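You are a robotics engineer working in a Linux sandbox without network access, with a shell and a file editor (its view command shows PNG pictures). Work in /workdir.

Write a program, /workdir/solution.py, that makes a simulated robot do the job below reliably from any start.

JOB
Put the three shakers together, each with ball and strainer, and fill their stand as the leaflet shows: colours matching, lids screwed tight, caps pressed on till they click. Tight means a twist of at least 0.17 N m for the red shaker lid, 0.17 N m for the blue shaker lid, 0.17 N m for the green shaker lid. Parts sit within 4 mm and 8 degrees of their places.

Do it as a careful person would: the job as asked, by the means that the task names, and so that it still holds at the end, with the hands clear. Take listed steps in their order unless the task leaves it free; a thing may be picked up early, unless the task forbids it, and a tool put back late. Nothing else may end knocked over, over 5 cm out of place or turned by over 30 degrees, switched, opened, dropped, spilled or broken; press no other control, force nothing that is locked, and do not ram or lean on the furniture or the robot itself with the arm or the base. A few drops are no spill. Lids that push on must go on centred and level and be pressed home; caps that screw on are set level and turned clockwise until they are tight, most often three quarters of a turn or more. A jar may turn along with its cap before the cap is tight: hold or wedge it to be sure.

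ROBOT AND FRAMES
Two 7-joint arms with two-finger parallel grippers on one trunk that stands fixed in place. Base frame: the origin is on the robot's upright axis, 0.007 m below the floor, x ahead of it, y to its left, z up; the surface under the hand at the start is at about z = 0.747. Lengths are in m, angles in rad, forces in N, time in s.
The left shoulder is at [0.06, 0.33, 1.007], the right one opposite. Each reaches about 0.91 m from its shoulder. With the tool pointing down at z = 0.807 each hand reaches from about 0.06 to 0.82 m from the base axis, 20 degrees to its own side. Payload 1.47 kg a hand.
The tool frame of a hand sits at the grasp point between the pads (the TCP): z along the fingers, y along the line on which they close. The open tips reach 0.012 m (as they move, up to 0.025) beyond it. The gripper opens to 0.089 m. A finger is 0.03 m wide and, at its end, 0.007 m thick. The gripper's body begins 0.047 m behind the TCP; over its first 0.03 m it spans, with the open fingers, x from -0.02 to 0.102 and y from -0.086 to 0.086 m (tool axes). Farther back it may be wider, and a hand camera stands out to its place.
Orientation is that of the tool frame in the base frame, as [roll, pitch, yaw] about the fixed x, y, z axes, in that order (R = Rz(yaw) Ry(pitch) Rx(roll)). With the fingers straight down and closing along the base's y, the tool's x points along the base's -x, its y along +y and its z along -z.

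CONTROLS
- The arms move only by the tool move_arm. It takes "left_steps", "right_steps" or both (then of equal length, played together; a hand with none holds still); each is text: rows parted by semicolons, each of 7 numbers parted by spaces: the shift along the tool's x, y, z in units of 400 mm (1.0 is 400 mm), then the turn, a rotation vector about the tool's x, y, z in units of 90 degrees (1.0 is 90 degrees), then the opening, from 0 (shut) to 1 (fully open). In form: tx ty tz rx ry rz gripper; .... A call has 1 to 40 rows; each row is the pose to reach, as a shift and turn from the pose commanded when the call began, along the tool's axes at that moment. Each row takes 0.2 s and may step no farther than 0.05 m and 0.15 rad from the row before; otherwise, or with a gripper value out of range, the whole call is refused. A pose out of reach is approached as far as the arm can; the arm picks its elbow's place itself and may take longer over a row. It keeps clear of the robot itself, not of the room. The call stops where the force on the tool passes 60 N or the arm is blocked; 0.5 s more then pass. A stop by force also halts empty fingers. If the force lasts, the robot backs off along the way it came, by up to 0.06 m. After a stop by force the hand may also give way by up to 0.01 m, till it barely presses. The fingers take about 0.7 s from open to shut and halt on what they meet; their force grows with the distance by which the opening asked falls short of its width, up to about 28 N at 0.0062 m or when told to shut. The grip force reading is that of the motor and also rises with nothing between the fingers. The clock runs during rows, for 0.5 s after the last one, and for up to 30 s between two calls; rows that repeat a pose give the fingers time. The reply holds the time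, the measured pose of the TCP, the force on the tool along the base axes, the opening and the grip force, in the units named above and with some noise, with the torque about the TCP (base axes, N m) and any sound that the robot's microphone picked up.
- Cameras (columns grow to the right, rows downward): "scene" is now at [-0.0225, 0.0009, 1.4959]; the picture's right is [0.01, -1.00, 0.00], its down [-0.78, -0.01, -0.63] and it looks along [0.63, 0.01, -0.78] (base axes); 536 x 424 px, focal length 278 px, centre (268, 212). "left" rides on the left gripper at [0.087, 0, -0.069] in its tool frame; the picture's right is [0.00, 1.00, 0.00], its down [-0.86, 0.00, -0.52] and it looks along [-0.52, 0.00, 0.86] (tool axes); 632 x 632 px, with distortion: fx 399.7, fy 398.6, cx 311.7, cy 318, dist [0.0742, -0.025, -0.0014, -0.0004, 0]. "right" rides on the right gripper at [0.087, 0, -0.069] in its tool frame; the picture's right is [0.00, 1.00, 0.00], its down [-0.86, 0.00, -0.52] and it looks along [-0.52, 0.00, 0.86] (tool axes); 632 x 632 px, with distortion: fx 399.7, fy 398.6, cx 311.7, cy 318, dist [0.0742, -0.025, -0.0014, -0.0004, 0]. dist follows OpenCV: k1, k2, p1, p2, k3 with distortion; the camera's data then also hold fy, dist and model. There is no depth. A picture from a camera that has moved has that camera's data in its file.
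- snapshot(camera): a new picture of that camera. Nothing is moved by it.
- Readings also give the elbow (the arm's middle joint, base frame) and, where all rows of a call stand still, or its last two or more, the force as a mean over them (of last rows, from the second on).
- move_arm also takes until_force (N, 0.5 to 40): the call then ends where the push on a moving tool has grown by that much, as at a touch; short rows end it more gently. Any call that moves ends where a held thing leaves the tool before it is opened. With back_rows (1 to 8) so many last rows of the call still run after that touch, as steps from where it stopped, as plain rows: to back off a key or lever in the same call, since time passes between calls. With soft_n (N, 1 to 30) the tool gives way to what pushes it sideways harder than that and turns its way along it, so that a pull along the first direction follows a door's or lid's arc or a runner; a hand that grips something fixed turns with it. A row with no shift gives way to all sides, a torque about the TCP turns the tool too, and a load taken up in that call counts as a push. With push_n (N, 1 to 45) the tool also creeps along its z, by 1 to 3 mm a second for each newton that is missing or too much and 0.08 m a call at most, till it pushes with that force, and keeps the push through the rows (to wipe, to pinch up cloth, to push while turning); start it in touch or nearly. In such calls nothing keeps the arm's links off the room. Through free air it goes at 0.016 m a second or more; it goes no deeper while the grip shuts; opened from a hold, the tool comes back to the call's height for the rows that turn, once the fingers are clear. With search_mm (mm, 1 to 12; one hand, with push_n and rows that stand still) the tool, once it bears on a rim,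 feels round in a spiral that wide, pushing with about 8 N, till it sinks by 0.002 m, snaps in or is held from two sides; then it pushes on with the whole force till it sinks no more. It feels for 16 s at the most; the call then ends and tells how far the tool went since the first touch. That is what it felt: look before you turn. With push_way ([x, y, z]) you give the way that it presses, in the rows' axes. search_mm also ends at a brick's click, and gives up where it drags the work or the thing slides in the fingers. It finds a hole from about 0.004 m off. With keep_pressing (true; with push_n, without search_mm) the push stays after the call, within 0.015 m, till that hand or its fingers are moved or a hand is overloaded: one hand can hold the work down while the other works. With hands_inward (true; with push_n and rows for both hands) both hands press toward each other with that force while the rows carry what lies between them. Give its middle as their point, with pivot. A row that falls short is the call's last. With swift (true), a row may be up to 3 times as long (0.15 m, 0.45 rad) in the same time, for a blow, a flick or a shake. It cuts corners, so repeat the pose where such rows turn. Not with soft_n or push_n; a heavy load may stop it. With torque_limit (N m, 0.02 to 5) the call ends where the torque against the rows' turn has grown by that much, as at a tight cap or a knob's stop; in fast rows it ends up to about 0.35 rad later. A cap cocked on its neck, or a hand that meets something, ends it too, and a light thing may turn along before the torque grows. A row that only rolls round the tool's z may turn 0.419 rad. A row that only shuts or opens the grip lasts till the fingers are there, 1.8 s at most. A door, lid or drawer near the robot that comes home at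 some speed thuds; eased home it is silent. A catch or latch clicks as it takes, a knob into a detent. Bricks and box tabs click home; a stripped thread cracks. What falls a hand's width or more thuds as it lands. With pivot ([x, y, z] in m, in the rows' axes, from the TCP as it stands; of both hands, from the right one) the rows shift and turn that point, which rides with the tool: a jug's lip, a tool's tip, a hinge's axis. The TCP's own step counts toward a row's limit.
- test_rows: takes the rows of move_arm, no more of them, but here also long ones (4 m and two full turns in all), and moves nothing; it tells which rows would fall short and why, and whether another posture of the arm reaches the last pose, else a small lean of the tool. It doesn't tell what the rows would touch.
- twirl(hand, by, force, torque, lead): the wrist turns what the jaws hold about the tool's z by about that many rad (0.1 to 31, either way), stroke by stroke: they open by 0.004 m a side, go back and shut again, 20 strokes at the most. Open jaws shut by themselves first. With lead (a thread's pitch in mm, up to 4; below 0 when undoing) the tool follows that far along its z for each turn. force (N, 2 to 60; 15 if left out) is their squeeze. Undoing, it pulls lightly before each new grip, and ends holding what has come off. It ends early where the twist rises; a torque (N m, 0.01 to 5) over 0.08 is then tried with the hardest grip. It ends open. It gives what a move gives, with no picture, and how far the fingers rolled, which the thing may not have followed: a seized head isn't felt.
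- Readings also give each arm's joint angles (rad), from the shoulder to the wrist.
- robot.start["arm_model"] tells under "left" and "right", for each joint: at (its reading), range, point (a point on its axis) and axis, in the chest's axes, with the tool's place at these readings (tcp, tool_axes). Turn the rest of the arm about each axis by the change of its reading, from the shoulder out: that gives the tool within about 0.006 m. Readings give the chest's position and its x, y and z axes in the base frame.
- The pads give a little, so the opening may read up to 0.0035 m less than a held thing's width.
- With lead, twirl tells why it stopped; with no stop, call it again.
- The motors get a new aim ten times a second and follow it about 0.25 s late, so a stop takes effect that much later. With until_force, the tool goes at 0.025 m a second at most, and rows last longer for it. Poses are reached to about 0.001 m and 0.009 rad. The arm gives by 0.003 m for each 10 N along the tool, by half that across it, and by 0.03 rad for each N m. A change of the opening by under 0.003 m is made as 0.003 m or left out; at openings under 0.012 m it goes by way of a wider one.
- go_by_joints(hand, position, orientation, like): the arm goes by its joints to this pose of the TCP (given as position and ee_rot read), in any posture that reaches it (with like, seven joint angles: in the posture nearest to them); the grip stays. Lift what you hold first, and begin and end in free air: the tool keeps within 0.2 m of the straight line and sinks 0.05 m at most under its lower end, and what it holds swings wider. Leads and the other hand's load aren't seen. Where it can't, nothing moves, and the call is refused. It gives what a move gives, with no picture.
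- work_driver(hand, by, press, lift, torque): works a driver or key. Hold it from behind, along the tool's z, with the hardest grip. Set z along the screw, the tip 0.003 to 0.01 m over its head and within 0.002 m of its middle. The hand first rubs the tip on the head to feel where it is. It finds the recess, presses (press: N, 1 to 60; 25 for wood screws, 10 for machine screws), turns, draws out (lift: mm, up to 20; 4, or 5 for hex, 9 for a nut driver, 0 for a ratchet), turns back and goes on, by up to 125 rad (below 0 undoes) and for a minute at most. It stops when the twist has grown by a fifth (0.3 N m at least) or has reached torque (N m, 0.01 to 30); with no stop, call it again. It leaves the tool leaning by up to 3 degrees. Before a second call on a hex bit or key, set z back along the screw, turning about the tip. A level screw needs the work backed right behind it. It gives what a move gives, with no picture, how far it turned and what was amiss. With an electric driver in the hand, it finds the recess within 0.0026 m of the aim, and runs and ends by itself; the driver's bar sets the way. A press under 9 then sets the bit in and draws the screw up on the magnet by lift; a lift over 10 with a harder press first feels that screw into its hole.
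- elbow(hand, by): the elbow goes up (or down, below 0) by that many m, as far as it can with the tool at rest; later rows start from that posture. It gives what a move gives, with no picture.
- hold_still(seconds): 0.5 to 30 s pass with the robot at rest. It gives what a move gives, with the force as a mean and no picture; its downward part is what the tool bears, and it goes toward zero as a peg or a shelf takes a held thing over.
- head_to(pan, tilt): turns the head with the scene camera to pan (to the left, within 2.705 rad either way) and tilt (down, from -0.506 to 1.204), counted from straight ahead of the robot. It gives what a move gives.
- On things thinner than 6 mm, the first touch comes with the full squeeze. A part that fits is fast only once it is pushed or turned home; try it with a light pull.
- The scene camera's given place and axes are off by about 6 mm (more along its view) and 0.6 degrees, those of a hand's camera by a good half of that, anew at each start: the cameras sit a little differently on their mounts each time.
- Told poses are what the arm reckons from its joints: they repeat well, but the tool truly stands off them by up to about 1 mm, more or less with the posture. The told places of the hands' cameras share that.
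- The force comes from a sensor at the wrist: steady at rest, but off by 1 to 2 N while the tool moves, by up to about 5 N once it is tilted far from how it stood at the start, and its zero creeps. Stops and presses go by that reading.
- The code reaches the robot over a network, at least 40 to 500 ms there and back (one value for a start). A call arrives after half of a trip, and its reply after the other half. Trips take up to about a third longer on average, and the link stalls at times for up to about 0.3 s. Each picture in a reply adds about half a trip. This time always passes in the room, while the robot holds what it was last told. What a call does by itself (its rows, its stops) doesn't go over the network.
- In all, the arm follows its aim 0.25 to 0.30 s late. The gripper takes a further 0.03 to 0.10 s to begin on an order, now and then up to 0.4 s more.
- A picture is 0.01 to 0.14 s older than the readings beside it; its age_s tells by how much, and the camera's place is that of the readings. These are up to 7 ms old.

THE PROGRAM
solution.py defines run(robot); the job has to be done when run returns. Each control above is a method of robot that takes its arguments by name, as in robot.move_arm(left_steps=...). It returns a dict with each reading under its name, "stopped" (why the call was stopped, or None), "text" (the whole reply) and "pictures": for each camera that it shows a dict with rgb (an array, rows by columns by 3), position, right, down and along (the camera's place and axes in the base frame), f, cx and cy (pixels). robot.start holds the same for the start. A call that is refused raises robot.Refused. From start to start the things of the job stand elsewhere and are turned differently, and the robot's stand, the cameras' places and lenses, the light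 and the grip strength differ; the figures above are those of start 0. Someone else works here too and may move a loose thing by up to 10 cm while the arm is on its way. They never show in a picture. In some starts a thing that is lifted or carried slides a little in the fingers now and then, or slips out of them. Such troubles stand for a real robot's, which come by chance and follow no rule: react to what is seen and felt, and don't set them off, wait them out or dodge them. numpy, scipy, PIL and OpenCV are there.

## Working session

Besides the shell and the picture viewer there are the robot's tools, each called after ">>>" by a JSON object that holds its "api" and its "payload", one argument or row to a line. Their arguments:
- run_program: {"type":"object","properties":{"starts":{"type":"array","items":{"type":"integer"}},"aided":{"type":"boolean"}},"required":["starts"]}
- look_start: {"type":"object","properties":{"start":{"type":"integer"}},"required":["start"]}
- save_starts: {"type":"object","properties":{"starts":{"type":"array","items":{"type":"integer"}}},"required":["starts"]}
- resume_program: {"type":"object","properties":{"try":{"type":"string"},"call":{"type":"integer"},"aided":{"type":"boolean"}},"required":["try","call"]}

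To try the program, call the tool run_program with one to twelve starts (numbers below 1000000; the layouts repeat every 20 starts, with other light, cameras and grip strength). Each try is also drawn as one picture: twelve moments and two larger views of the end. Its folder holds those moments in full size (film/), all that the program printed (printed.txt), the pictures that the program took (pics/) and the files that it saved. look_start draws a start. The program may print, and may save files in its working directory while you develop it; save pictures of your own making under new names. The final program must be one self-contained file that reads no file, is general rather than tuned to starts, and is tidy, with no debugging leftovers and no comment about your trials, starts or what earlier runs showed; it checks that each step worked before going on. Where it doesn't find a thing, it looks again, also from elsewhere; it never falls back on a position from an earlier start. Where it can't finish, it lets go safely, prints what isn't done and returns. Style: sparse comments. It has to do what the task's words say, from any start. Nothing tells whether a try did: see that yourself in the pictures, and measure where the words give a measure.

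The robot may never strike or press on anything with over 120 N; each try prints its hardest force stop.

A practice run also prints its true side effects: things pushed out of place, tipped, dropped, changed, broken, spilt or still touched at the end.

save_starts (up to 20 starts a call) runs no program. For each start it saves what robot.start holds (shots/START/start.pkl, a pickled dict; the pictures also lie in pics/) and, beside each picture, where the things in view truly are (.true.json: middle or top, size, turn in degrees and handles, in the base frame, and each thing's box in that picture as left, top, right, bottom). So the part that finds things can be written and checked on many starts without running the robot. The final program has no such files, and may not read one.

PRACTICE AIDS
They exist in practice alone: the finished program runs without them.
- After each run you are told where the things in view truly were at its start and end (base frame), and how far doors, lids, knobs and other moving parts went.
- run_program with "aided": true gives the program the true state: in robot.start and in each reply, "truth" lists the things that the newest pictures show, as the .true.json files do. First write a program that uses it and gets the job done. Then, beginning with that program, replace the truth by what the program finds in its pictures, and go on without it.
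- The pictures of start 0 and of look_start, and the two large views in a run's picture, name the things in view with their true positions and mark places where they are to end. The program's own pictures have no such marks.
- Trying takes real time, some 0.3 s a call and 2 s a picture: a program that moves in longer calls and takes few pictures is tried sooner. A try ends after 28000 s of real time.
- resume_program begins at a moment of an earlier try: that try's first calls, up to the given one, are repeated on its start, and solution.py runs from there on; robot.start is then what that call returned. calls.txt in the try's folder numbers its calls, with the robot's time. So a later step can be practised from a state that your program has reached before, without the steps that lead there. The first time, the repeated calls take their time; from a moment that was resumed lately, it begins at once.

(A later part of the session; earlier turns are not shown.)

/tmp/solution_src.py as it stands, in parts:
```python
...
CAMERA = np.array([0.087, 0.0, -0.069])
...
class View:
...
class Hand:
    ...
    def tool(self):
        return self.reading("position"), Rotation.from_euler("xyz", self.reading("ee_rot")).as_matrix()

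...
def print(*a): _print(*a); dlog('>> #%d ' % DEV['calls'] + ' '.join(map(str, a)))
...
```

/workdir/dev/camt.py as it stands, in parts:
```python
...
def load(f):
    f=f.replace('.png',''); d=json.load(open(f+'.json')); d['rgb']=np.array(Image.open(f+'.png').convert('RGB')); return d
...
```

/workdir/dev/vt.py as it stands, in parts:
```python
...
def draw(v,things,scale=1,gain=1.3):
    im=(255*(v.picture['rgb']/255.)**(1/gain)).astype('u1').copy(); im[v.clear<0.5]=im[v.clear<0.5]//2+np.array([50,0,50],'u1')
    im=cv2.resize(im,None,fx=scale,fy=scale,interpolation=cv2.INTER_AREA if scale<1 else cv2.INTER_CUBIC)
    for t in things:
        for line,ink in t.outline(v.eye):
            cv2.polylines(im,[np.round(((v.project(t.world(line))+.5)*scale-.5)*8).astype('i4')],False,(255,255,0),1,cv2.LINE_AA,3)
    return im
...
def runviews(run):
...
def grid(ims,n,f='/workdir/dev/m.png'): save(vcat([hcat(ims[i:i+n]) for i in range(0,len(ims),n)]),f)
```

```bash
cd /workdir; ls runs | tail -20; ls runs/015_start0 runs/015_start0/pics | head -80; cat dev/vt.py dev/dry.py dev/sub.py
```

```text
012_start21
012_start22
012_start23
012_start24
012_start25
012_start26
012_start27
012_start28
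012_start29
013_start24
013_start28
013_start30
013_start32
013_start33
013_start35
013_start38
013_start39
014_start0
015_start0
015_start27
runs/015_start0:
calls.txt
dev.pkl
film
film.png
log.txt
pics
printed.txt
solution.py

runs/015_start0/pics:
000_left.json
000_left.png
000_right.json
000_right.png
000_scene.json
000_scene.png
008_left.json
008_left.png
011_left.json
011_left.png
013_left.json
013_left.png
016_left.json
016_left.png
018_left.json
018_left.png
021_left.json
021_left.png
023_left.json
023_left.png
028_left.json
028_left.png
032_left.json
032_left.png
036_right.json
036_right.png
038_right.json
038_right.png
041_right.json
041_right.png
043_right.json
043_right.png
046_right.json
046_right.png
048_right.json
048_right.png
051_right.json
051_right.png
055_right.json
055_right.png
059_right.json
059_right.png
061_scene.json
061_scene.png
065_left.json
065_left.png
067_left.json
067_left.png
070_left.json
070_left.png
073_left.json
073_left.png
080_left.json
080_left.png
083_left.json
083_left.png
085_left.json
085_left.png
087_left.json
087_left.png
091_left.json
091_left.png
096_left.json
096_left.png
099_left.json
099_left.png
101_left.json
101_left.png
103_left.json
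import sys, glob, json, time
src=''.join(open(f).read() for f in sorted(glob.glob('/workdir/src/*.py'))+['/workdir/dev/devlog.py']); open('/tmp/solution_src.py','w').write(src)
exec(compile(src,'/tmp/solution_src.py','exec'))
from camt import load, hcat, vcat, save
KN={'shaker stand':('stand','wood'),'whisk ball':('ball','wire'),'strainer':('strainer','white'),'whey tub':('tub','white')}
def from_truth(t):
    n=t['name']
    if n in KN: k,c=KN[n]
    elif n.split()[0] in COLOURS and n.split()[-1] in DRUMS: c,k=n.split()[0],n.split()[-1]
    else: return None
    return Thing(k,c,np.array([*t['centre'][:2],t['foot_top_z'][0]]),turn(UP*np.radians(t['yaw'])) if k=='stand' else np.eye(3))
CAMR=np.array([[0,1,0],[-0.8555,0,-0.5178],[-0.5178,0,0.8555]]).T
def mkview(f,cams,width=OPEN):
    d=load(f); h='left' if 'left' in f else 'right'
    R=np.array([d['right'],d['down'],d['along']]).T@CAMR.T
    v=View(d,cams[h],(np.array(d['position'])-R@CAMERA,R),width); v.name=f.split('/')[-1]; return v
def survey(s):
    l=json.load(open(f'/workdir/data/sv{s}/log.json')); T={}
    for k,v in l.items():
        if k=='err': continue
        for t in (v['things'] if isinstance(v,dict) else v): T[(t['name'],tuple(t['centre']))]=t
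    truth=[x for x in map(from_truth,T.values()) if x]
    cams={h:Camera() for h in SIDES}
    fs=[f for f in sorted(glob.glob(f'/workdir/data/sv{s}/*.png')) if 'scene' not in f and '000_' not in f]
    if s==28: fs=[f for f in fs if 'left' in f]
    return [mkview(f,cams) for f in fs],truth,cams
def draw(v,things,scale=1,gain=1.3):
    im=(255*(v.picture['rgb']/255.)**(1/gain)).astype('u1').copy(); im[v.clear<0.5]=im[v.clear<0.5]//2+np.array([50,0,50],'u1')
    im=cv2.resize(im,None,fx=scale,fy=scale,interpolation=cv2.INTER_AREA if scale<1 else cv2.INTER_CUBIC)
    for t in things:
        for line,ink in t.outline(v.eye):
            cv2.polylines(im,[np.round(((v.project(t.world(line))+.5)*scale-.5)*8).astype('i4')],False,(255,255,0),1,cv2.LINE_AA,3)
    return im
def calibrated(s):
    import pickle,os
    views,truth,cams=survey(s); f=f'/workdir/data/sv{s}/cams.pkl'
    balance_colours(views,.745)
    if not os.path.exists(f):
        calibrate(views,[replace(t) for t in truth]); pickle.dump({h:c.mount for h,c in cams.items()},open(f,'wb'))
    for h,m in pickle.load(open(f,'rb')).items(): cams[h].mount=m
    for v in views: v.clear=v.finger_mask()
    return views,truth,cams
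print=_print
def runviews(run):
    import pickle
    d=glob.glob(f'/workdir/runs/{run}')[0]; D=pickle.load(open(d+'/dev.pkl','rb')); cams={}
    for h,c in D['cams'].items(): cams[h]=Camera(); vars(cams[h]).update(c)
    class L(dict):
        def __missing__(s,k):
            r=s.meta[k]; v=View(load(f"{d}/pics/{k:03d}_{r['hand']}"),cams[r['hand']],r['tool'],r['width']); v.meta=r; v.name=k
            v.things=[Thing(**t) for t in r['things']]; v.fits=[(a,Thing(**t)) for a,t in r['fits']]; s[k]=v; return v
    l=L(); l.meta={r['call']:r for r in D['views']}; l.cams=cams; l.area=D['area']; return l
def crop(v,t,size=380,things=None,pad=1.25,edges=True):
    p=v.project(t.skin()); c=(p.min(0)+p.max(0))/2; h=max(np.ptp(p,axis=0))/2*pad; k=size/2/h
    M=np.array([[k,0,size/2-k*c[0]],[0,k,size/2-k*c[1]]]); im=cv2.warpAffine((255*(v.picture['rgb']/255.)**(1/1.4)).astype('u1'),M,(size,size),flags=cv2.INTER_CUBIC)
    for u in things or [t]:
        for line,ink in u.outline(v.eye):
            for q in v.project(u.world(line))@M[:,:2].T+M[:,2]:
                if abs(q).max()<5e3: cv2.circle(im,tuple(np.round(q*8).astype(int)),6,(255,255,0),-1,cv2.LINE_AA,3)
    cv2.putText(im,str(v.name),(2,12),0,.45,(255,255,0)); return im
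def grid(ims,n,f='/workdir/dev/m.png'): save(vcat([hcat(ims[i:i+n]) for i in range(0,len(ims),n)]),f)
"""Dry run of the planner on the true layouts, with a perfect robot and no vision."""
from vt import *
import pickle
def layout(s):
    T={}
    for f in glob.glob(f'/workdir/shots/{s}/pics/*.true.json'):
        for t in json.load(open(f))['things']: T[(t['name'],tuple(t['centre']))]=t
    th=[x for x in map(from_truth,T.values()) if x]; th.sort(key=lambda t:t.kind!='stand')
    st=pickle.load(open(f'/workdir/shots/{s}/start.pkl','rb'))
    import os; f=f'/workdir/shots/{s}/leaf.pkl'
    if not os.path.exists(f):
        g=dict(globals()); import inspect; exec(inspect.getsource(spot_leaflet).replace('0.45','0.1'),g)
        pickle.dump(vars(g['spot_leaflet'](View(st['pictures']['scene'],Camera()),th[0].foot[2])),open(f,'wb'))
    return st,[Thing(**pickle.load(open(f,'rb')))]+th
class R: pass
def play(self,poses,**o):
    self.pose=poses[-1]; self.reply=dict(self.reply); n=self.name
    self.reply[n+'_position']=self.pose.place; self.reply[n+'_ee_rot']=Rotation.from_matrix(self.pose.axes).as_euler('xyz')
    if self.opening: self.reply[n+'_width']=self.opening; self.was=self.opening
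    else: self.reply[n+'_width']=self.was-GAPE
    self.heard='snap'; assert min(map(self.slack,poses))>-0.012,min(map(self.slack,poses)); return True
Hand.play=play; Hand.look=lambda s:None; Hand.twist=lambda s,y:True
Table.confirm=lambda *a:True; Job.check_load=Job.check_seat=Job.check_lid=lambda *a:None
import warnings; warnings.simplefilter('ignore')
def dry(s,jit=0):
    r=R(); r.start,th=layout(s%20); j=Job(r); T=j.table; T.things=th; T.floor=th[1].foot[2]; rng=np.random.default_rng(s)
    T.area=cv2.convexHull(np.vstack([t.foot for t in th[1:]]+[th[1].skin()])[:,:2].astype('f4'))
    for k,c,n in [(k,c,1) for k in('cup','lid','cap') for c in COLOURS]+[('tub','white',1),('strainer','white',3),('ball','wire',3)]:
        while len(T.get(k,c))<n: p=T.free_places(Thing(k,c,None),0.035); T.things.append(p[rng.integers(min(len(p),30))])
    if s>=20:
        for t in ([T.stand] if s>=40 else [])+[T.things[i] for i in rng.integers(2,len(T.things),3)]:
            for _ in range(200):
                a=rng.uniform(0,6.3); g=replace(t,foot=t.foot+rng.uniform(.02,.1)*np.array([np.cos(a),np.sin(a),0]))
                if min(o.distance(g.skin()).min() for o in T.besides(t))>.015 and cv2.pointPolygonTest(T.area,tuple(g.foot[:2]),True)>-.02: t.foot=g.foot; break
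    DEV['lines'].clear(); t0=time.time(); j.wake(); res='ok'
    try:
        for name,*step in j.steps(): step[0](*step[1:])
    except (Trouble,AssertionError) as e: res='FAIL %s: %r'%(name,e)
    L=[l for l in DEV['lines'] if '->' in l]
    print(s,res,'%.0fs'%(time.time()-t0),len(L),'moves; tilts',' '.join(l.split('[')[0].split()[-1][:3]+l.split(' t')[-1][:4].strip() for l in L if abs(float(l.split(' t')[-1].split()[0]))>.5),*[l[:30] for l in DEV['lines'] if l.startswith('pull')])
if __name__=='__main__':
    for s in map(int,sys.argv[1:]): dry(s)
    if len(sys.argv)==2: print('\n'.join(l for l in DEV['lines'] if not l.startswith(' ')))
def sub(f,*pairs):
    s=open('/workdir/src/'+f).read()
    for a,b in pairs:
        assert s.count(a)==1,(s.count(a),a)
        s=s.replace(a,b)
    open('/workdir/src/'+f,'w').write(s)
def between(f,a,b,new):
    s=open('/workdir/src/'+f).read(); i=s.index(a); j=s.index(b,i) if b else len(s)
    open('/workdir/src/'+f,'w').write(s[:i]+new+s[j:])
```

```bash
cd /workdir && cut -c1-220 runs/015_start0/log.txt | tail -110; du -sh runs; df -h /workdir | tail -1
```

```text
   #184 seen strainer d(-0.6 1.1) q1.00 err(-0.4 0.4 -0.5) tt0
   #186 seen strainer d(-0.4 0.3) q0.98 err(-0.8 0.7 -0.5) tt0
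   #188 seen strainer d(-0.2 -0.1) q1.00 err(-1.0 0.6 -0.5) tt0
   held #191 strainer d(-0.5 -0.0 -2.9) lean8.3 q0.27 err(0.2 -0.7 -3.6) tt0
   #191 seen green cup d(-0.3 -0.1) q0.97 err(-0.3 -0.7 -0.5) tt0
   set above -0.1 |#194 353s
   seat #197 strainer d(-1.2 0.0 -4.5) lean2.0 q0.60 err(-2.0 0.9 -5.0) tt0
red cup [0.678 0.206] -> red cup [0.5 0. ] left t0.0 y-0.8 -0.6 |#197 356s
   #199 seen red cup d(0.4 -0.3) q0.66 err(-0.4 0.1 -0.5) tt0
   #201 seen red cup d(-0.3 0.1) q0.78 err(-0.8 0.2 -0.5) tt0
   #203 seen red cup d(-0.5 -0.2) q0.64 err(-1.3 -0.0 -0.5) tt0
   held #207 red cup d(0.1 -0.0 0.4) lean0.1 q0.86 err(0.1 -0.5 0.1) tt0
   set above -0.1 |#209 376s
   seat #212 red cup d(1.6 0.4 0.7) lean0.2 q0.92 err(0.3 -0.5 0.2) tt0
red lid [ 0.713 -0.327] -> red cup [0.5 0. ] right t0.0 y1.0 0.6 |#212 104s
   #217 seen red lid d(0.2 -0.8) q0.71 err(0.7 -1.8 0.0) tt0
   #219 seen red lid d(0.2 0.5) q0.48 err(0.9 -1.3 0.0) tt0
   #221 seen red lid d(0.8 -0.2) q0.52 err(1.6 -1.5 0.0) tt0
   held #225 red lid d(-1.1 -0.0 -0.7) lean0.5 q0.67 err(0.3 -2.0 -1.3) tt0
   #225 seen red cup d(2.1 -0.8) q0.53 err(1.1 -0.8 -0.5) tt0
   set above -0.8 |#228 412s
   seat #231 red lid d(-0.5 0.4 -2.1) lean2.5 q0.87 err(-0.3 -2.4 -2.1) tt0
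   #236 seen red shaker d(-1.7 1.4) q0.64 err(-0.6 -0.4 5.5) tt0
   #238 seen red shaker d(0.2 1.0) q0.84 err(-0.5 0.5 5.5) tt0
   #240 seen red shaker d(-0.6 -0.3) q0.87 err(-0.0 1.2 5.5) tt0
holding yaw -1.57 q [ 2.091 -1.854 -1.901  2.192 -0.188  0.375 -1.82 ] elbow [0.2399 0.5449 0.9091] |#240 437s
   #243 seen red shaker d(-0.1 -2.4) q0.46 err(-0.1 -1.2 5.5) tt0
   twist yaw -0.13 z 0.9185 |#247 457s F[-3.0, -2.0, 8.0] T[0.35, -0.02, 0.03]
   twist yaw -1.57 z 0.9173 |#248 462s F[-3.0, -1.0, 10.0] T[0.1, -0.11, -0.01]
   twist yaw -0.13 z 0.9158 |#254 480s F[-1.0, -3.0, 9.0] T[0.06, -0.27, -0.05]
   twist yaw -1.57 z 0.9146 |#255 486s F[0.0, 0.0, 6.0] T[0.08, 0.08, 0.03]
   twist yaw -0.13 z 0.9133 |#261 504s F[-2.0, 0.0, 9.0] T[-0.99, -0.23, -0.02]
   twist yaw -1.57 z 0.9124 |#262 510s F[-1.0, 1.0, 7.0] T[-0.23, 0.04, 0.12]
   twist yaw 1.40 z 0.9128 |#268 522s F[-1.0, -0.0, 0.0] T[0.05, -0.19, 0.03]
   twist yaw 1.34 z 0.9126 |#269 523s F[-0.0, -1.0, -0.0] T[0.17, -0.14, 0.04]
   twist yaw 1.28 z 0.9125 |#270 524s F[-1.0, 0.0, 0.0] T[0.23, -0.25, -0.19]
   twist yaw 1.22 z 0.9124 |#271 525s F[-1.0, 1.0, 0.0] T[0.11, -0.13, -0.12]
   twist yaw 1.16 z 0.9125 |#272 526s F[0.0, 1.0, 0.0] T[0.06, -0.16, -0.14]
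   twist yaw 1.10 z 0.9131 |#273 527s F[1.0, 2.0, -0.0] T[0.03, -0.17, -0.19]
   twist yaw 1.04 z 0.9124 |#274 528s F[0.0, 1.0, 0.0] T[0.06, -0.17, -0.01]
   twist yaw 0.99 z 0.9126 |#275 529s F[1.0, -1.0, 1.0] T[0.17, -0.31, -0.18]
   twist yaw 1.51 z 0.9137 |#280 537s F[-2.0, 0.0, 0.0] T[0.06, -0.1, -0.01]
   twist yaw 1.45 z 0.9135 |#281 538s F[-1.0, 0.0, 0.0] T[0.07, -0.09, -0.07]
   twist yaw 1.40 z 0.9137 |#282 538s F[0.0, 1.0, 0.0] T[0.06, -0.35, -0.18]
   twist yaw 1.34 z 0.9133 |#283 540s F[0.0, 1.0, 0.0] T[0.05, -0.16, -0.02]
   twist yaw 1.28 z 0.9135 |#284 540s F[-1.0, -2.0, 1.0] T[0.62, -0.05, 0.0]
   twist yaw 1.22 z 0.9135 |#285 541s F[-0.0, 1.0, 0.0] T[0.09, -0.21, -0.09]
   twist yaw 1.16 z 0.9135 |#286 542s F[-0.0, 1.0, 0.0] T[0.1, -0.14, -0.14]
   twist yaw 1.10 z 0.9134 |#287 543s F[-0.0, -2.0, -0.0] T[0.51, -0.4, -0.21]
   twist yaw 1.51 z 0.9145 |#292 551s F[-3.0, -2.0, 0.0] T[0.5, -0.23, 0.06]
   twist yaw 1.45 z 0.9145 |#293 552s F[-1.0, 0.0, 0.0] T[0.13, -0.01, 0.12]
   twist yaw 1.40 z 0.9148 |#294 553s F[-0.0, 1.0, 0.0] T[0.03, -0.13, -0.09]
   twist yaw 1.34 z 0.9149 |#295 554s F[-1.0, -1.0, 0.0] T[-0.01, -0.08, -0.06]
   twist yaw 1.28 z 0.9149 |#296 555s F[0.0, 2.0, 0.0] T[0.08, 0.02, 0.0]
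   twist yaw 1.22 z 0.9148 |#297 556s F[-1.0, -1.0, 1.0] T[0.4, -0.05, 0.01]
   twist yaw 1.16 z 0.9148 |#298 556s F[-0.0, 1.0, -0.0] T[0.13, -0.14, -0.09]
   twist yaw 1.10 z 0.9149 |#299 558s F[2.0, 1.0, 0.0] T[0.17, -0.17, -0.11]
   twist yaw 1.51 z 0.9152 |#304 565s F[-0.0, 3.0, 0.0] T[-0.39, 0.03, 0.15]
   twist yaw 1.45 z 0.9153 |#305 566s F[0.0, 1.0, 0.0] T[-0.12, -0.07, 0.15]
   twist yaw 1.40 z 0.9153 |#306 567s F[0.0, -1.0, 0.0] T[0.13, -0.28, 0.05]
   twist yaw 1.34 z 0.9153 |#307 568s F[1.0, -0.0, 0.0] T[0.13, -0.1, 0.19]
   twist yaw 1.28 z 0.9153 |#308 569s F[0.0, 3.0, 0.0] T[0.08, -0.18, 0.0]
   twist yaw 1.22 z 0.9151 |#309 570s F[0.0, 0.0, 1.0] T[0.05, -0.22, 0.13]
   twist yaw 1.16 z 0.9154 |#310 571s F[-0.0, -1.0, 1.0] T[0.03, -0.12, 0.1]
   twist yaw 1.10 z 0.9151 |#311 572s F[-1.0, -2.0, 1.0] T[0.02, -0.11, 0.1]
   twist yaw 1.51 z 0.9159 |#316 579s F[-2.0, 0.0, 0.0] T[0.1, -0.09, 0.05]
   twist yaw 1.45 z 0.9159 |#317 580s F[-1.0, 0.0, 0.0] T[0.0, -0.11, 0.09]
   twist yaw 1.40 z 0.9162 |#318 581s F[-0.0, -1.0, 1.0] T[0.11, 0.02, 0.23]
   twist yaw 1.34 z 0.9163 |#319 582s F[-0.0, 2.0, 0.0] T[0.06, -0.16, -0.06]
   twist yaw 1.28 z 0.9160 |#320 583s F[-1.0, -1.0, 2.0] T[0.2, -0.09, 0.18]
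   twist yaw 1.22 z 0.9162 |#321 584s F[-1.0, -0.0, 1.0] T[0.17, -0.15, 0.14]
   twist yaw 1.16 z 0.9161 |#322 584s F[0.0, 2.0, 1.0] T[0.1, -0.16, -0.14]
   twist yaw 1.10 z 0.9160 |#323 586s F[-0.0, 1.0, 0.0] T[0.12, -0.2, -0.15]
   seat #329 red shaker d(0.2 3.6 1.1) lean1.6 q0.04 err(19.8 -19.1 0.6) tt0
Traceback (most recent call last):
  File "solution.py", line 1309, in run
    try: _run(Spy(robot))
         ~~~~^^^^^^^^^^^^
  File "solution.py", line 1256, in run
    job.attempt(*step)
    ~~~~~~~~~~~^^^^^^^
  File "solution.py", line 1242, in attempt
    return step(*details)
  File "solution.py", line 1215, in lid_on
    self.tighten(self.table.get("shaker", colour)[0])
    ~~~~~~~~~~~~^^^^^^^^^^^^^^^^^^^^^^^^^^^^^^^^^^^^^
  File "solution.py", line 1107, in tighten
    holder.go(holder.pose.shifted(UP * 0.13))
    ~~~~~~~~~^^^^^^^^^^^^^^^^^^^^^^^^^^^^^^^^
  File "solution.py", line 713, in go
    if not self.follow(list(path), **options):
           ~~~~~~~~~~~^^^^^^^^^^^^^^^^^^^^^^^
  File "solution.py", line 710, in follow
    return all(self.play(poses[i:i + count], **options) for i in range(0, len(poses), count))
  File "solution.py", line 710, in <genexpr>
    return all(self.play(poses[i:i + count], **options) for i in range(0, len(poses), count))
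               ~~~~~~~~~^^^^^^^^^^^^^^^^^^^^^^^^^^^^^^^
  File "solution.py", line 686, in play
    self.reply = self.robot.move_arm(**{f"{self.name}_steps": steps}, **options)
                 ~~~~~~~~~~~~~~~~~~~^^^^^^^^^^^^^^^^^^^^^^^^^^^^^^^^^^^^^^^^^^^^
  File "solution.py", line 1296, in g
    r = f(**kw); DEV['calls'] += 1
Refused: row 1 steps farther than a row can; nothing moved

cpu 23
361M	runs
/dev/vda        252G  2.2G   79G   3% /
```

```bash
cd /workdir && ls runs/015_start0/pics | grep png | tr '\n' ' '; echo; sed -n 55,100p runs/015_start0/calls.txt; python3 -c "
import pickle
D=pickle.load(open('runs/015_start0/dev.pkl','rb')); print([v['call'] for v in D['views']])"; cut -c1-200 runs/015_start0/log.txt | head -75
```

```text
000_left.png 000_right.png 000_scene.png 008_left.png 011_left.png 013_left.png 016_left.png 018_left.png 021_left.png 023_left.png 028_left.png 032_left.png 036_right.png 038_right.png 041_right.png 043_right.png 046_right.png 048_right.png 051_right.png 055_right.png 059_right.png 061_scene.png 065_left.png 067_left.png 070_left.png 073_left.png 080_left.png 083_left.png 085_left.png 087_left.png 091_left.png 096_left.png 099_left.png 101_left.png 103_left.png 108_left.png 114_left.png 121_left.png 128_left.png 130_left.png 133_left.png 136_left.png 139_left.png 146_left.png 148_left.png 151_left.png 154_left.png 157_left.png 164_left.png 166_left.png 168_left.png 171_left.png 174_left.png 181_left.png 184_left.png 186_left.png 188_left.png 192_left.png 197_left.png 199_left.png 201_left.png 204_left.png 207_left.png 213_left.png 216_left.png 218_left.png 220_left.png 223_left.png 230_left.png 232_left.png 234_left.png 236_left.png 240_left.png 246_left.png 252_right.png 254_right.png 256_right.png 260_right.png 266_right.png 272_left.png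 274_left.png 276_left.png 280_right.png 371_right.png 
55 136.1 s move_arm
56 139.8 s move_arm
57 139.9 s snapshot
58 141.4 s move_arm
59 143.7 s move_arm
60 144.9 s move_arm
61 146.3 s move_arm
62 148.2 s move_arm
63 148.3 s snapshot
64 151.6 s move_arm
65 151.6 s snapshot
66 154.6 s move_arm
67 154.6 s snapshot
68 156.2 s move_arm
69 156.2 s snapshot
70 158.0 s move_arm
71 161.0 s move_arm
72 161.1 s snapshot
73 162.6 s move_arm
74 164.9 s move_arm
75 166.4 s move_arm
76 168.0 s move_arm
77 168.1 s snapshot
78 171.8 s move_arm
79 171.9 s snapshot
80 174.9 s move_arm
81 175.0 s snapshot
82 176.5 s move_arm
83 176.6 s snapshot
84 178.3 s move_arm
85 184.3 s move_arm
86 186.4 s move_arm
87 186.5 s snapshot
88 188.0 s move_arm
89 189.4 s move_arm
90 190.5 s move_arm
91 191.5 s move_arm
92 193.8 s move_arm
93 193.8 s snapshot
94 195.4 s move_arm
95 196.8 s move_arm
96 197.9 s move_arm
97 198.9 s move_arm
98 201.2 s move_arm
99 201.2 s snapshot
100 202.8 s move_arm
[6, 8, 10, 12, 14, 16, 18, 21, 24, 27, 29, 31, 33, 35, 37, 39, 42, 45, 50, 52, 54, 57, 63, 65, 67, 69, 72, 77, 79, 81, 83, 87, 93, 99, 105, 107, 109, 112, 115, 121, 123, 125, 128, 131, 137, 139, 141, 143, 146, 152, 155, 157, 159, 162, 167, 169, 171, 173, 176, 182, 184, 186, 188, 191, 197, 199, 201, 203, 207, 212, 217, 219, 221, 225, 231, 236, 238, 240, 243, 329]
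blue cup [0.819 0.325] -> stand [0.686 0.117] left t0.4 y-0.0 -0.3 |#47 59s
   #50 seen blue cup d(-0.5 0.0) q0.69 err(0.1 -0.4 -0.5) tt0
   #52 seen blue cup d(0.2 -0.1) q0.70 err(0.3 -0.5 -0.5) tt0
   #54 seen blue cup d(0.0 -0.5) q0.63 err(0.3 -0.0 -0.5) tt0
   held #57 blue cup d(-0.1 0.0 -4.7) lean1.2 q0.78 err(0.1 -0.1 0.1) tt1
   #57 seen stand d(-0.2 0.5) q1.00 err(0.2 -0.6 0.0) tt0
   set above 0.2 |#60 145s
   seat #63 blue cup d(-1.5 0.3 0.6) lean1.0 q0.81 err(-1.6 0.2 0.1) tt0
red cup [0.552 0.21 ] -> stand [0.679 0.207] left t0.0 y-0.2 -0.8 |#63 148s
   #65 seen red cup d(-0.6 -0.0) q0.88 err(-0.8 -0.9 -0.5) tt0
   #67 seen red cup d(-0.2 0.1) q0.87 err(-1.0 -0.9 -0.5) tt0
   #69 seen red cup d(0.4 -0.5) q0.82 err(-0.6 -0.4 -0.5) tt0
   held #72 red cup d(0.1 0.0 0.5) lean0.3 q0.74 err(-0.4 -0.9 -0.2) tt0
   #72 seen stand d(-0.5 -0.2) q0.97 err(-0.3 -0.8 0.0) tt0
   set above -0.1 |#74 165s
   seat #77 red cup d(-3.4 -1.0 -0.2) lean1.5 q0.74 err(-2.5 1.0 -0.8) tt0
green cup [0.473 0.302] -> stand [0.692 0.027] left t0.2 y-0.1 -0.8 |#77 168s
   #79 seen green cup d(-0.5 0.1) q0.88 err(-0.3 -0.7 -0.5) tt0
   #81 seen green cup d(-0.1 -0.1) q0.90 err(-0.4 -0.8 -0.5) tt0
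   #83 seen green cup d(-0.4 -0.6) q0.70 err(-0.8 -1.3 -0.5) tt1
   held #87 green cup d(2.9 0.0 1.2) lean0.9 q0.61 err(0.3 -1.9 0.8) tt0
   #87 seen stand d(0.5 0.6) q0.99 err(0.2 -0.2 0.0) tt0
   set above 24.6 |#90 190s
   held #93 green cup d(0.2 -0.0 -0.1) lean0.6 q0.60 err(0.9 -1.7 1.0) tt1
   #93 seen stand d(0.1 -0.1) q0.98 err(0.3 -0.3 0.0) tt0
   set above 24.7 |#96 198s
   held #99 green cup d(-1.7 -0.0 -0.2) lean0.7 q0.48 err(-0.3 -1.1 0.8) tt1
   #99 seen stand d(-0.3 -0.1) q0.99 err(-0.0 -0.4 0.0) tt0
   set above 0.7 |#102 206s
   seat #105 green cup d(-0.4 1.0 0.6) lean0.1 q0.79 err(-0.0 -0.4 0.1) tt0
ball [0.574 0.377] -> red cup [0.679 0.207] left t0.0 y-0.9 -0.2 |#105 210s
   #107 seen ball d(0.0 0.0) q0.90 err(-0.7 -0.7 0.2) tt0
   #109 seen ball d(-1.6 2.8) q0.79 err(-2.3 2.1 0.2) tt0
   #112 seen ball d(0.0 0.0) q0.62 err(-2.3 3.1 0.2) tt0
   held #115 ball d(-1.7 0.8 0.0) lean0.0 q0.66 err(-5.3 1.8 -0.4) tt0
   #115 seen red cup d(1.2 0.3) q0.72 err(-0.1 -0.9 -0.5) tt0
   set above -0.2 |#117 230s
   ! #118 ['heard: thud']
   seat #121 ball d(-4.7 -2.0 0.0) lean0.0 q0.61 err(-5.1 2.1 149.2) tt64
ball [0.582 0.312] -> blue cup [0.686 0.117] left t0.0 y-0.0 -0.3 |#121 236s thud
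   #123 seen ball d(-1.2 0.0) q0.91 err(-1.7 -0.1 0.2) tt0
   #125 seen ball d(-2.9 0.0) q0.78 err(-4.6 -0.1 0.2) tt0
   #128 seen ball d(0.0 0.0) q0.61 err(-4.6 -0.1 0.2) tt0
   held #131 ball d(-0.5 0.9 0.0) lean0.0 q0.67 err(-5.0 2.8 -0.8) tt0
   #131 seen blue cup d(0.5 -0.7) q0.66 err(-0.7 -0.4 -0.5) tt0
   set above 0.4 |#133 255s
   ! #134 ['heard: thud']
   seat #137 ball d(-4.4 0.6 0.0) lean0.0 q0.57 err(-5.7 -2.4 149.2) tt64
ball [0.419 0.063] -> green cup [0.692 0.028] left t0.2 y-0.6 -0.4 |#137 260s thud
   #139 seen ball d(-1.2 2.1) q0.82 err(-0.5 1.4 0.2) tt0
   #141 seen ball d(-1.1 0.1) q0.80 err(-1.6 1.5 0.2) tt0
   #143 seen ball d(0.0 0.0) q0.59 err(-1.6 1.5 0.2) tt0
   held #146 ball d(-0.5 0.9 0.0) lean0.0 q0.66 err(-1.8 1.7 -0.5) tt0
   #146 seen green cup d(0.6 0.6) q0.97 err(0.0 -0.6 -0.5) tt0
   set above -0.0 |#148 279s
   ! #149 ['heard: thud']
   seat #152 ball d(-2.7 -1.3 0.0) lean0.0 q0.59 err(-4.0 2.4 149.2) tt64
strainer [0.723 0.317] -> red cup [0.68  0.207] left t0.0 y-0.0 -0.2 |#152 285s thud
   #155 seen strainer d(-1.6 0.2) q1.00 err(-0.8 -0.7 -0.5) tt0
   #157 seen strainer d(-0.0 0.2) q0.98 err(-0.8 -0.6 -0.5) tt0
   #159 seen strainer d(-0.3 -1.3) q0.95 err(-1.1 0.1 -0.5) tt0
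   held #162 strainer d(-6.0 -0.0 1.1) lean6.6 q0.27 err(-5.7 0.4 0.1) tt0
   #162 seen red cup d(-1.8 -0.7) q0.62 err(-0.9 -0.6 -0.5) tt0
   set above -0.1 |#164 306s
   seat #167 strainer d(-1.1 -0.8 -2.3) lean0.8 q0.87 err(-2.3 -0.1 -2.8) tt1
strainer [0.533 0.041] -> blue cup [0.686 0.117] left t0.0 y-0.5 -0.3 |#167 309s
   #169 seen strainer d(-1.4 0.9) q0.96 err(-0.7 0.4 -0.5) tt0
   #171 seen strainer d(-0.3 0.0) q0.88 err(-1.0 0.5 -0.5) tt0
   #173 seen strainer d(-1.4 -0.9) q0.82 err(-2.4 0.5 -0.5) tt0
   held #176 strainer d(-3.9 -0.0 2.9) lean5.9 q0.23 err(-4.8 0.3 2.7) tt0
   #176 seen blue cup d(-0.8 1.5) q0.58 err(-0.6 0.1 -0.5) tt0
   set above -0.1 |#179 329s
   seat #182 strainer d(-1.7 0.4 -3.0) lean2.0 q0.82 err(-3.3 -0.2 -3.5) tt0
strainer [ 0.435 -0.086] -> green cup [0.693 0.028] left t0.2 y-0.8 -0.4 |#182 332s
   #184 seen strainer d(-0.6 1.1) q1.00 err(-0.4 0.4 -0.5) tt0
```

```bash
cd /workdir && python3 - <<'E'
s=open('dev/vt.py').read()
s=s.replace("""v=View(load(f"{d}/pics/{k:03d}_{r['hand']}"),""","""v=View(load(s.files[k]),""")
s=s.replace("l.cams=cams;","l.files=dict(zip([r['call'] for r in D['views']],[f for f in sorted(glob.glob(d+'/pics/*t.png'),key=lambda f:int(f.split('/')[-1].split('_')[0]))][-len(D['views']):])); l.cams=cams;")
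open('dev/vt.py','w').write(s)
E
cat dev/camt.py; cd dev; cat > t8.py <<'E'
from vt import *
R=runviews('015_start0')
ims=[]
for k in (79,81,83,87,109,112,162,176,219,225,243,231):
    v=R[k]; assert v.meta['hand'] in R.files[k]
    print(k,R.files[k][-14:],np.round(v.told_eye-(v.tool[0]+v.tool[1]@CAMERA),4))
    ims.append(cv2.resize(draw(v,[t for _,t in v.fits]),(474,474),interpolation=cv2.INTER_AREA))
grid(ims,4)
E
python3 t8.py
```

```text
import json, numpy as np, cv2
from PIL import Image
def load(f):
    f=f.replace('.png',''); d=json.load(open(f+'.json')); d['rgb']=np.array(Image.open(f+'.png').convert('RGB')); return d
def proj(d,P):
    R=np.array([d['right'],d['down'],d['along']]); q=(np.asarray(P)-d['position'])@R.T
    x,y=q[...,0]/q[...,2],q[...,1]/q[...,2]
    k1,k2,p1,p2,k3=d.get('dist',[0]*5); r=x*x+y*y; k=1+k1*r+k2*r*r+k3*r**3
    return np.stack([d['cx']+d['f']*(x*k+2*p1*x*y+p2*(r+2*x*x)), d['cy']+d.get('fy',d['f'])*(y*k+p1*(r+2*y*y)+2*p2*x*y)],-1)
def rect(d,o,u,v,ur,vr,s=8,grid=10,gain=1.5):
    U,V=np.meshgrid(np.arange(ur[0]*s,ur[1]*s)/s,np.arange(vr[1]*s,vr[0]*s,-1)/s)
    p=proj(d,np.array(o)+U[...,None]*np.array(u)/1000+V[...,None]*np.array(v)/1000).astype('f4')
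    im=cv2.remap(d['rgb'],p[...,0],p[...,1],cv2.INTER_CUBIC); im=(255*(im/255.)**(1/gain)).astype('u1')
    ov=im.copy()
    for a in range(-400,400,grid):
        if ur[0]<=a<ur[1]: x=int((a-ur[0])*s); cv2.line(ov,(x,0),(x,im.shape[0]),(255,255,0),1); cv2.putText(im,str(a),(x+1,10),0,.35,(255,255,0))
        if vr[0]<a<=vr[1]: y=int((vr[1]-a)*s); cv2.line(ov,(0,y),(im.shape[1],y),(255,255,0),1); cv2.putText(im,str(a),(0,y-1),0,.35,(255,255,0))
    return cv2.addWeighted(im,.75,ov,.25,0)
def side(d,o,ur,vr,**k):
    w=np.array(o)-d['position']; u=np.array([w[1],-w[0],0]); u/=np.linalg.norm(u)
    return rect(d,o,u,[0,0,1],ur,vr,**k)
def hcat(ims):
    h=max(i.shape[0] for i in ims); return np.hstack([np.pad(i,((0,h-i.shape[0]),(0,4),(0,0))) for i in ims])
def vcat(ims):
    w=max(i.shape[1] for i in ims); return np.vstack([np.pad(i,((0,4),(0,w-i.shape[1]),(0,0))) for i in ims])
def save(im,f='/workdir/dev/m.png'): Image.fromarray(im).save(f)
79 s/099_left.png [-0.      0.0008  0.0016]
81 s/101_left.png [-0.0003  0.0008  0.0013]
83 s/103_left.png [-0.0005  0.0008  0.0014]
87 s/108_left.png [0.0003 0.0009 0.0015]
109 s/133_left.png [0.0005 0.0001 0.0017]
112 s/136_left.png [0.0005 0.0006 0.0017]
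162 s/192_left.png [-0.0001  0.0008  0.0015]
176 s/207_left.png [0.0002 0.0009 0.0017]
219 /254_right.png [ 0.0007  0.0003 -0.0002]
225 /260_right.png [0.0005 0.0002 0.0002]
243 /280_right.png [0.0008 0.0001 0.0004]
231 /266_right.png [0.001  0.0001 0.0001]
```

View /workdir/dev/m.png

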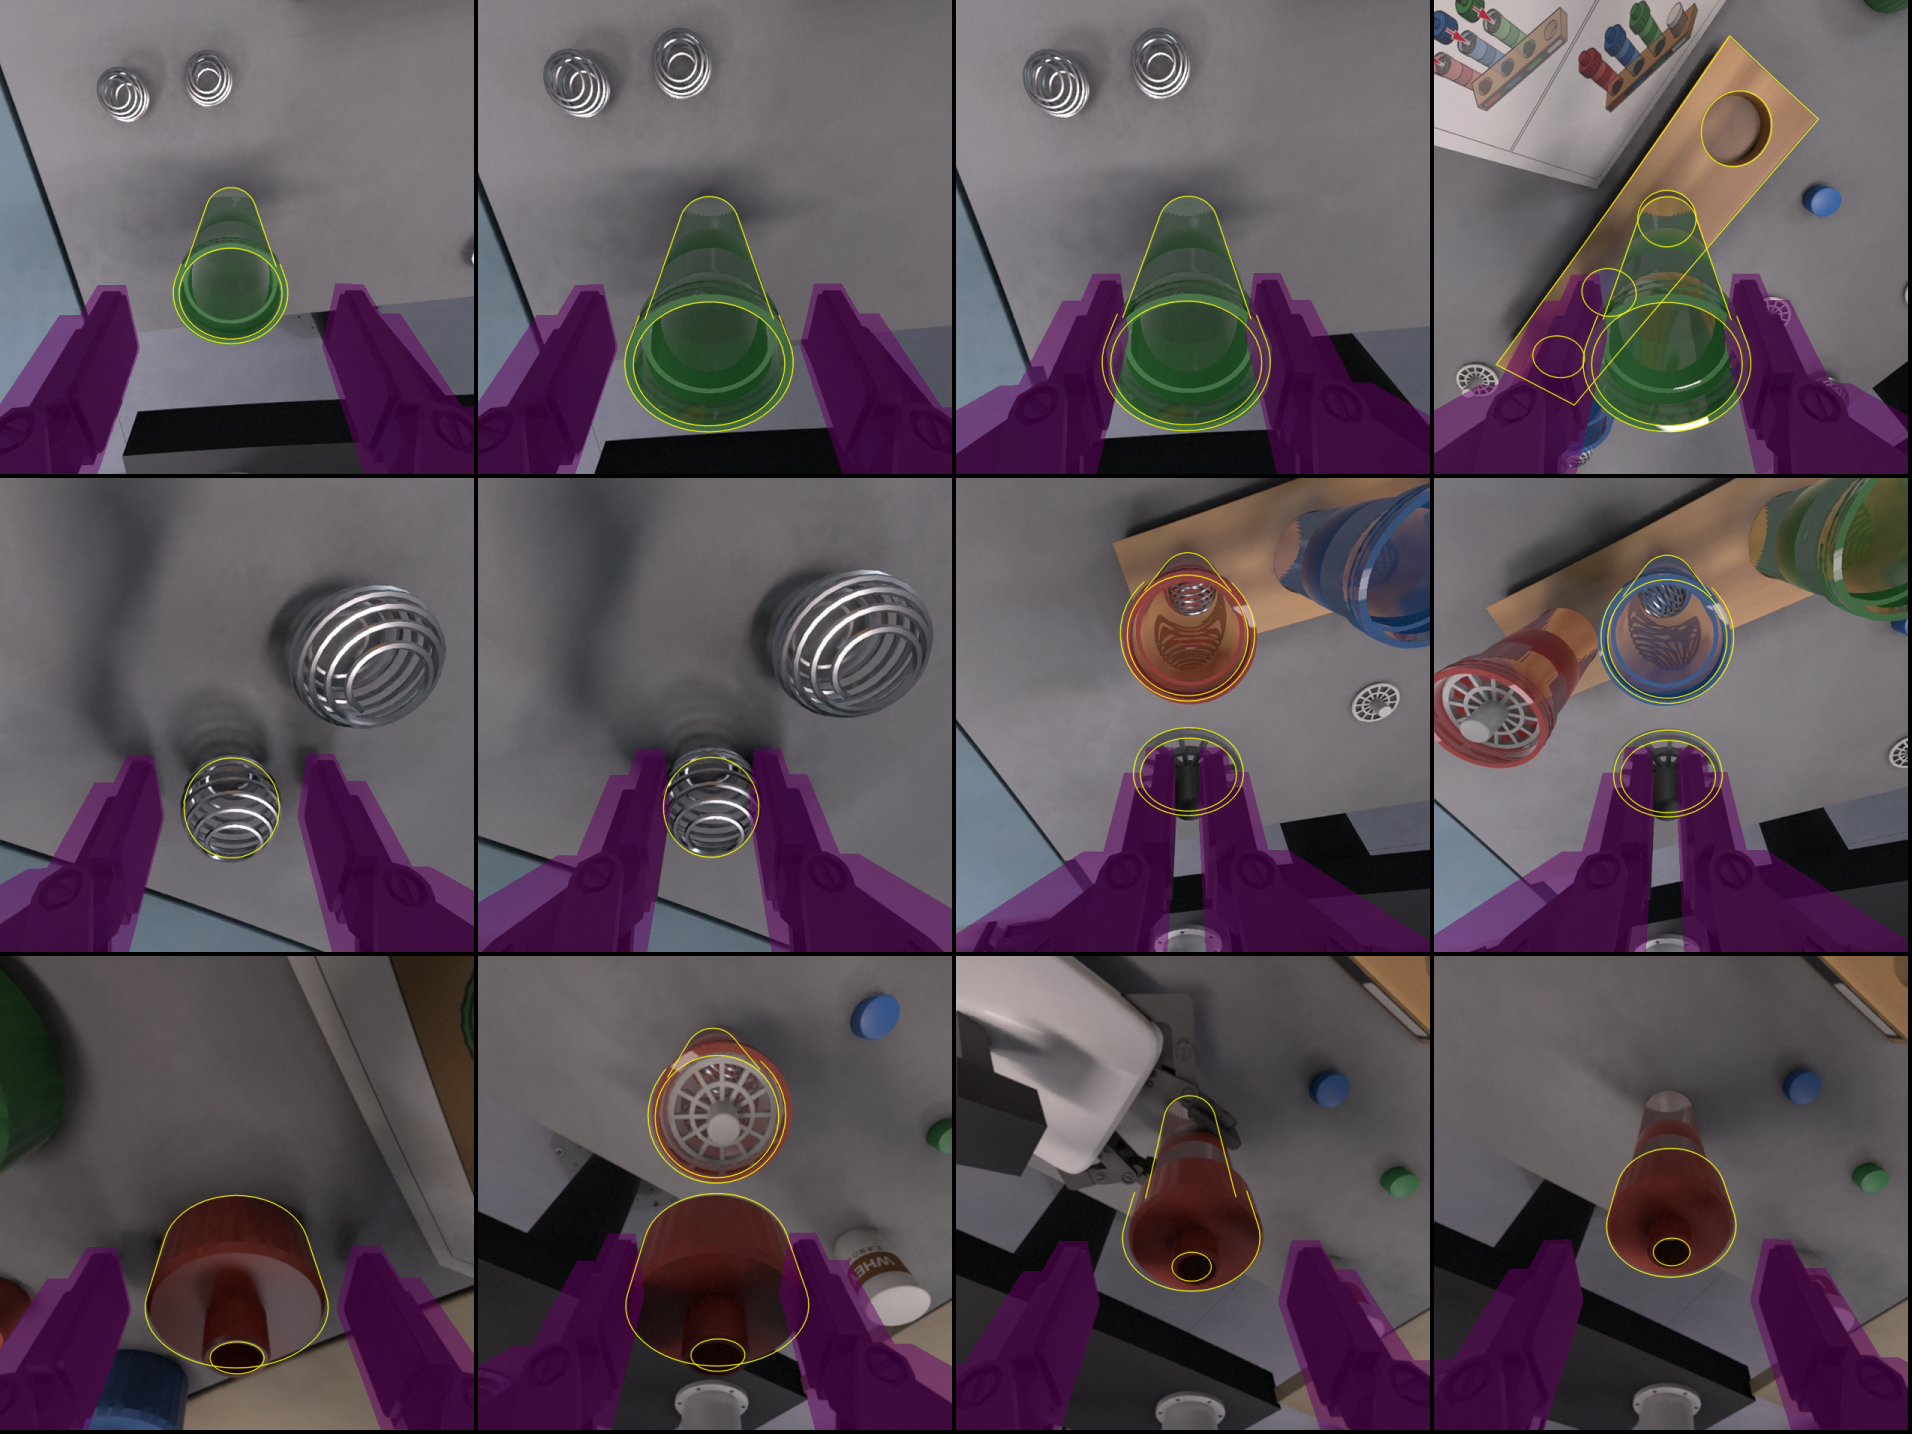

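```bash
cd /workdir && grep -l twirl runs/*/solution.py; for f in $(grep -l twirl runs/*/solution.py); do d=$(dirname $f); echo == $d; grep -n -B3 -A6 twirl $f | cut -c1-200 | head -50; cut -c1-330 $d/printed.txt | tail -25; done
```

```text
(no output)
```

```bash
cd /workdir && grep -l torque_limit runs/*/solution.py; cut -c1-260 runs/00[6-9]*/printed.txt | grep -i -E "torque|twist|stop" | head -30
```

```text
runs/007_start0/solution.py
runs/008_start0/solution.py
runs/009_start0/solution.py
runs/015_start0/solution.py
runs/015_start27/solution.py
in 31.0 l [0.6795, 0.2074, 0.8957] F [0.2, 0.2, 0.3] T [0.01, 0.01, -0.01] w 0.0515 27.5 ["stopped in row 11 (left hand): the force on the tool changed by as much as was asked; the commanded pose now lies on the row's line, as far along as the tool got"]
in 63.1 l [0.6802, 0.2069, 0.93] F [-0.4, 0.1, 0.6] T [0.02, -0.07, -0.01] w 0.0121 28.1 ["stopped in row 9 (left hand): the force on the tool changed by as much as was asked; the commanded pose now lies on the row's line, as far along as the tool got"]
left_torque: [-0.64, 0.81, -0.01]
right_torque: [0.04, -0.05, 0.0]
 123.2 l [0.6839, 0.2027, 0.9617] F [-0.2, -0.1, 2.3] T [-0.16, 0.01, -0.01] w 0.0437 25.6 ["stopped in row 3 (left hand): the force on the tool changed by as much as was asked; the commanded pose now lies on the row's line, as far along as the tool got"]
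 127.2 l [0.6796, 0.2075, 0.9291] F [0.0, 0.1, 0.5] T [-0.01, 0.01, -0.01] w 0.0595 27.6 ["stopped in row 7 (left hand): the force on the tool changed by as much as was asked; the commanded pose now lies on the row's line, as far along as the tool got"]
```

```bash
cd /workdir && cat > solution.py <<'E'
import numpy as np
def show(r,t=''):
    print(t,r['time_s'],[ (h,r[h+'_position'],r[h+'_ee_rot'],r[h+'_contact_force'],r[h+'_torque'],r[h+'_width'],r[h+'_joint angles'][6]) for h in ('left','right')],r['stopped'],[l for l in r['text'].split('\n') if not l.startswith(('left_', 'right_', 'time_s', 'chest', 'head ', 'truth'))])
def run(robot):
    show(robot.start)
    r=robot.twirl(hand='right',by=14,lead=4,torque=0.3,force=20); show(r,'twirl'); print(list(r))
    r=robot.twirl(hand='right',by=2,lead=4,torque=0.3,force=20); show(r,'twirl2')
    r=robot.snapshot(camera='right')
    print([t for t in (r['truth']['things'] if isinstance(r['truth'],dict) else r['truth']) if t['name'].startswith('red')])
E
```

```text
(no output)
```

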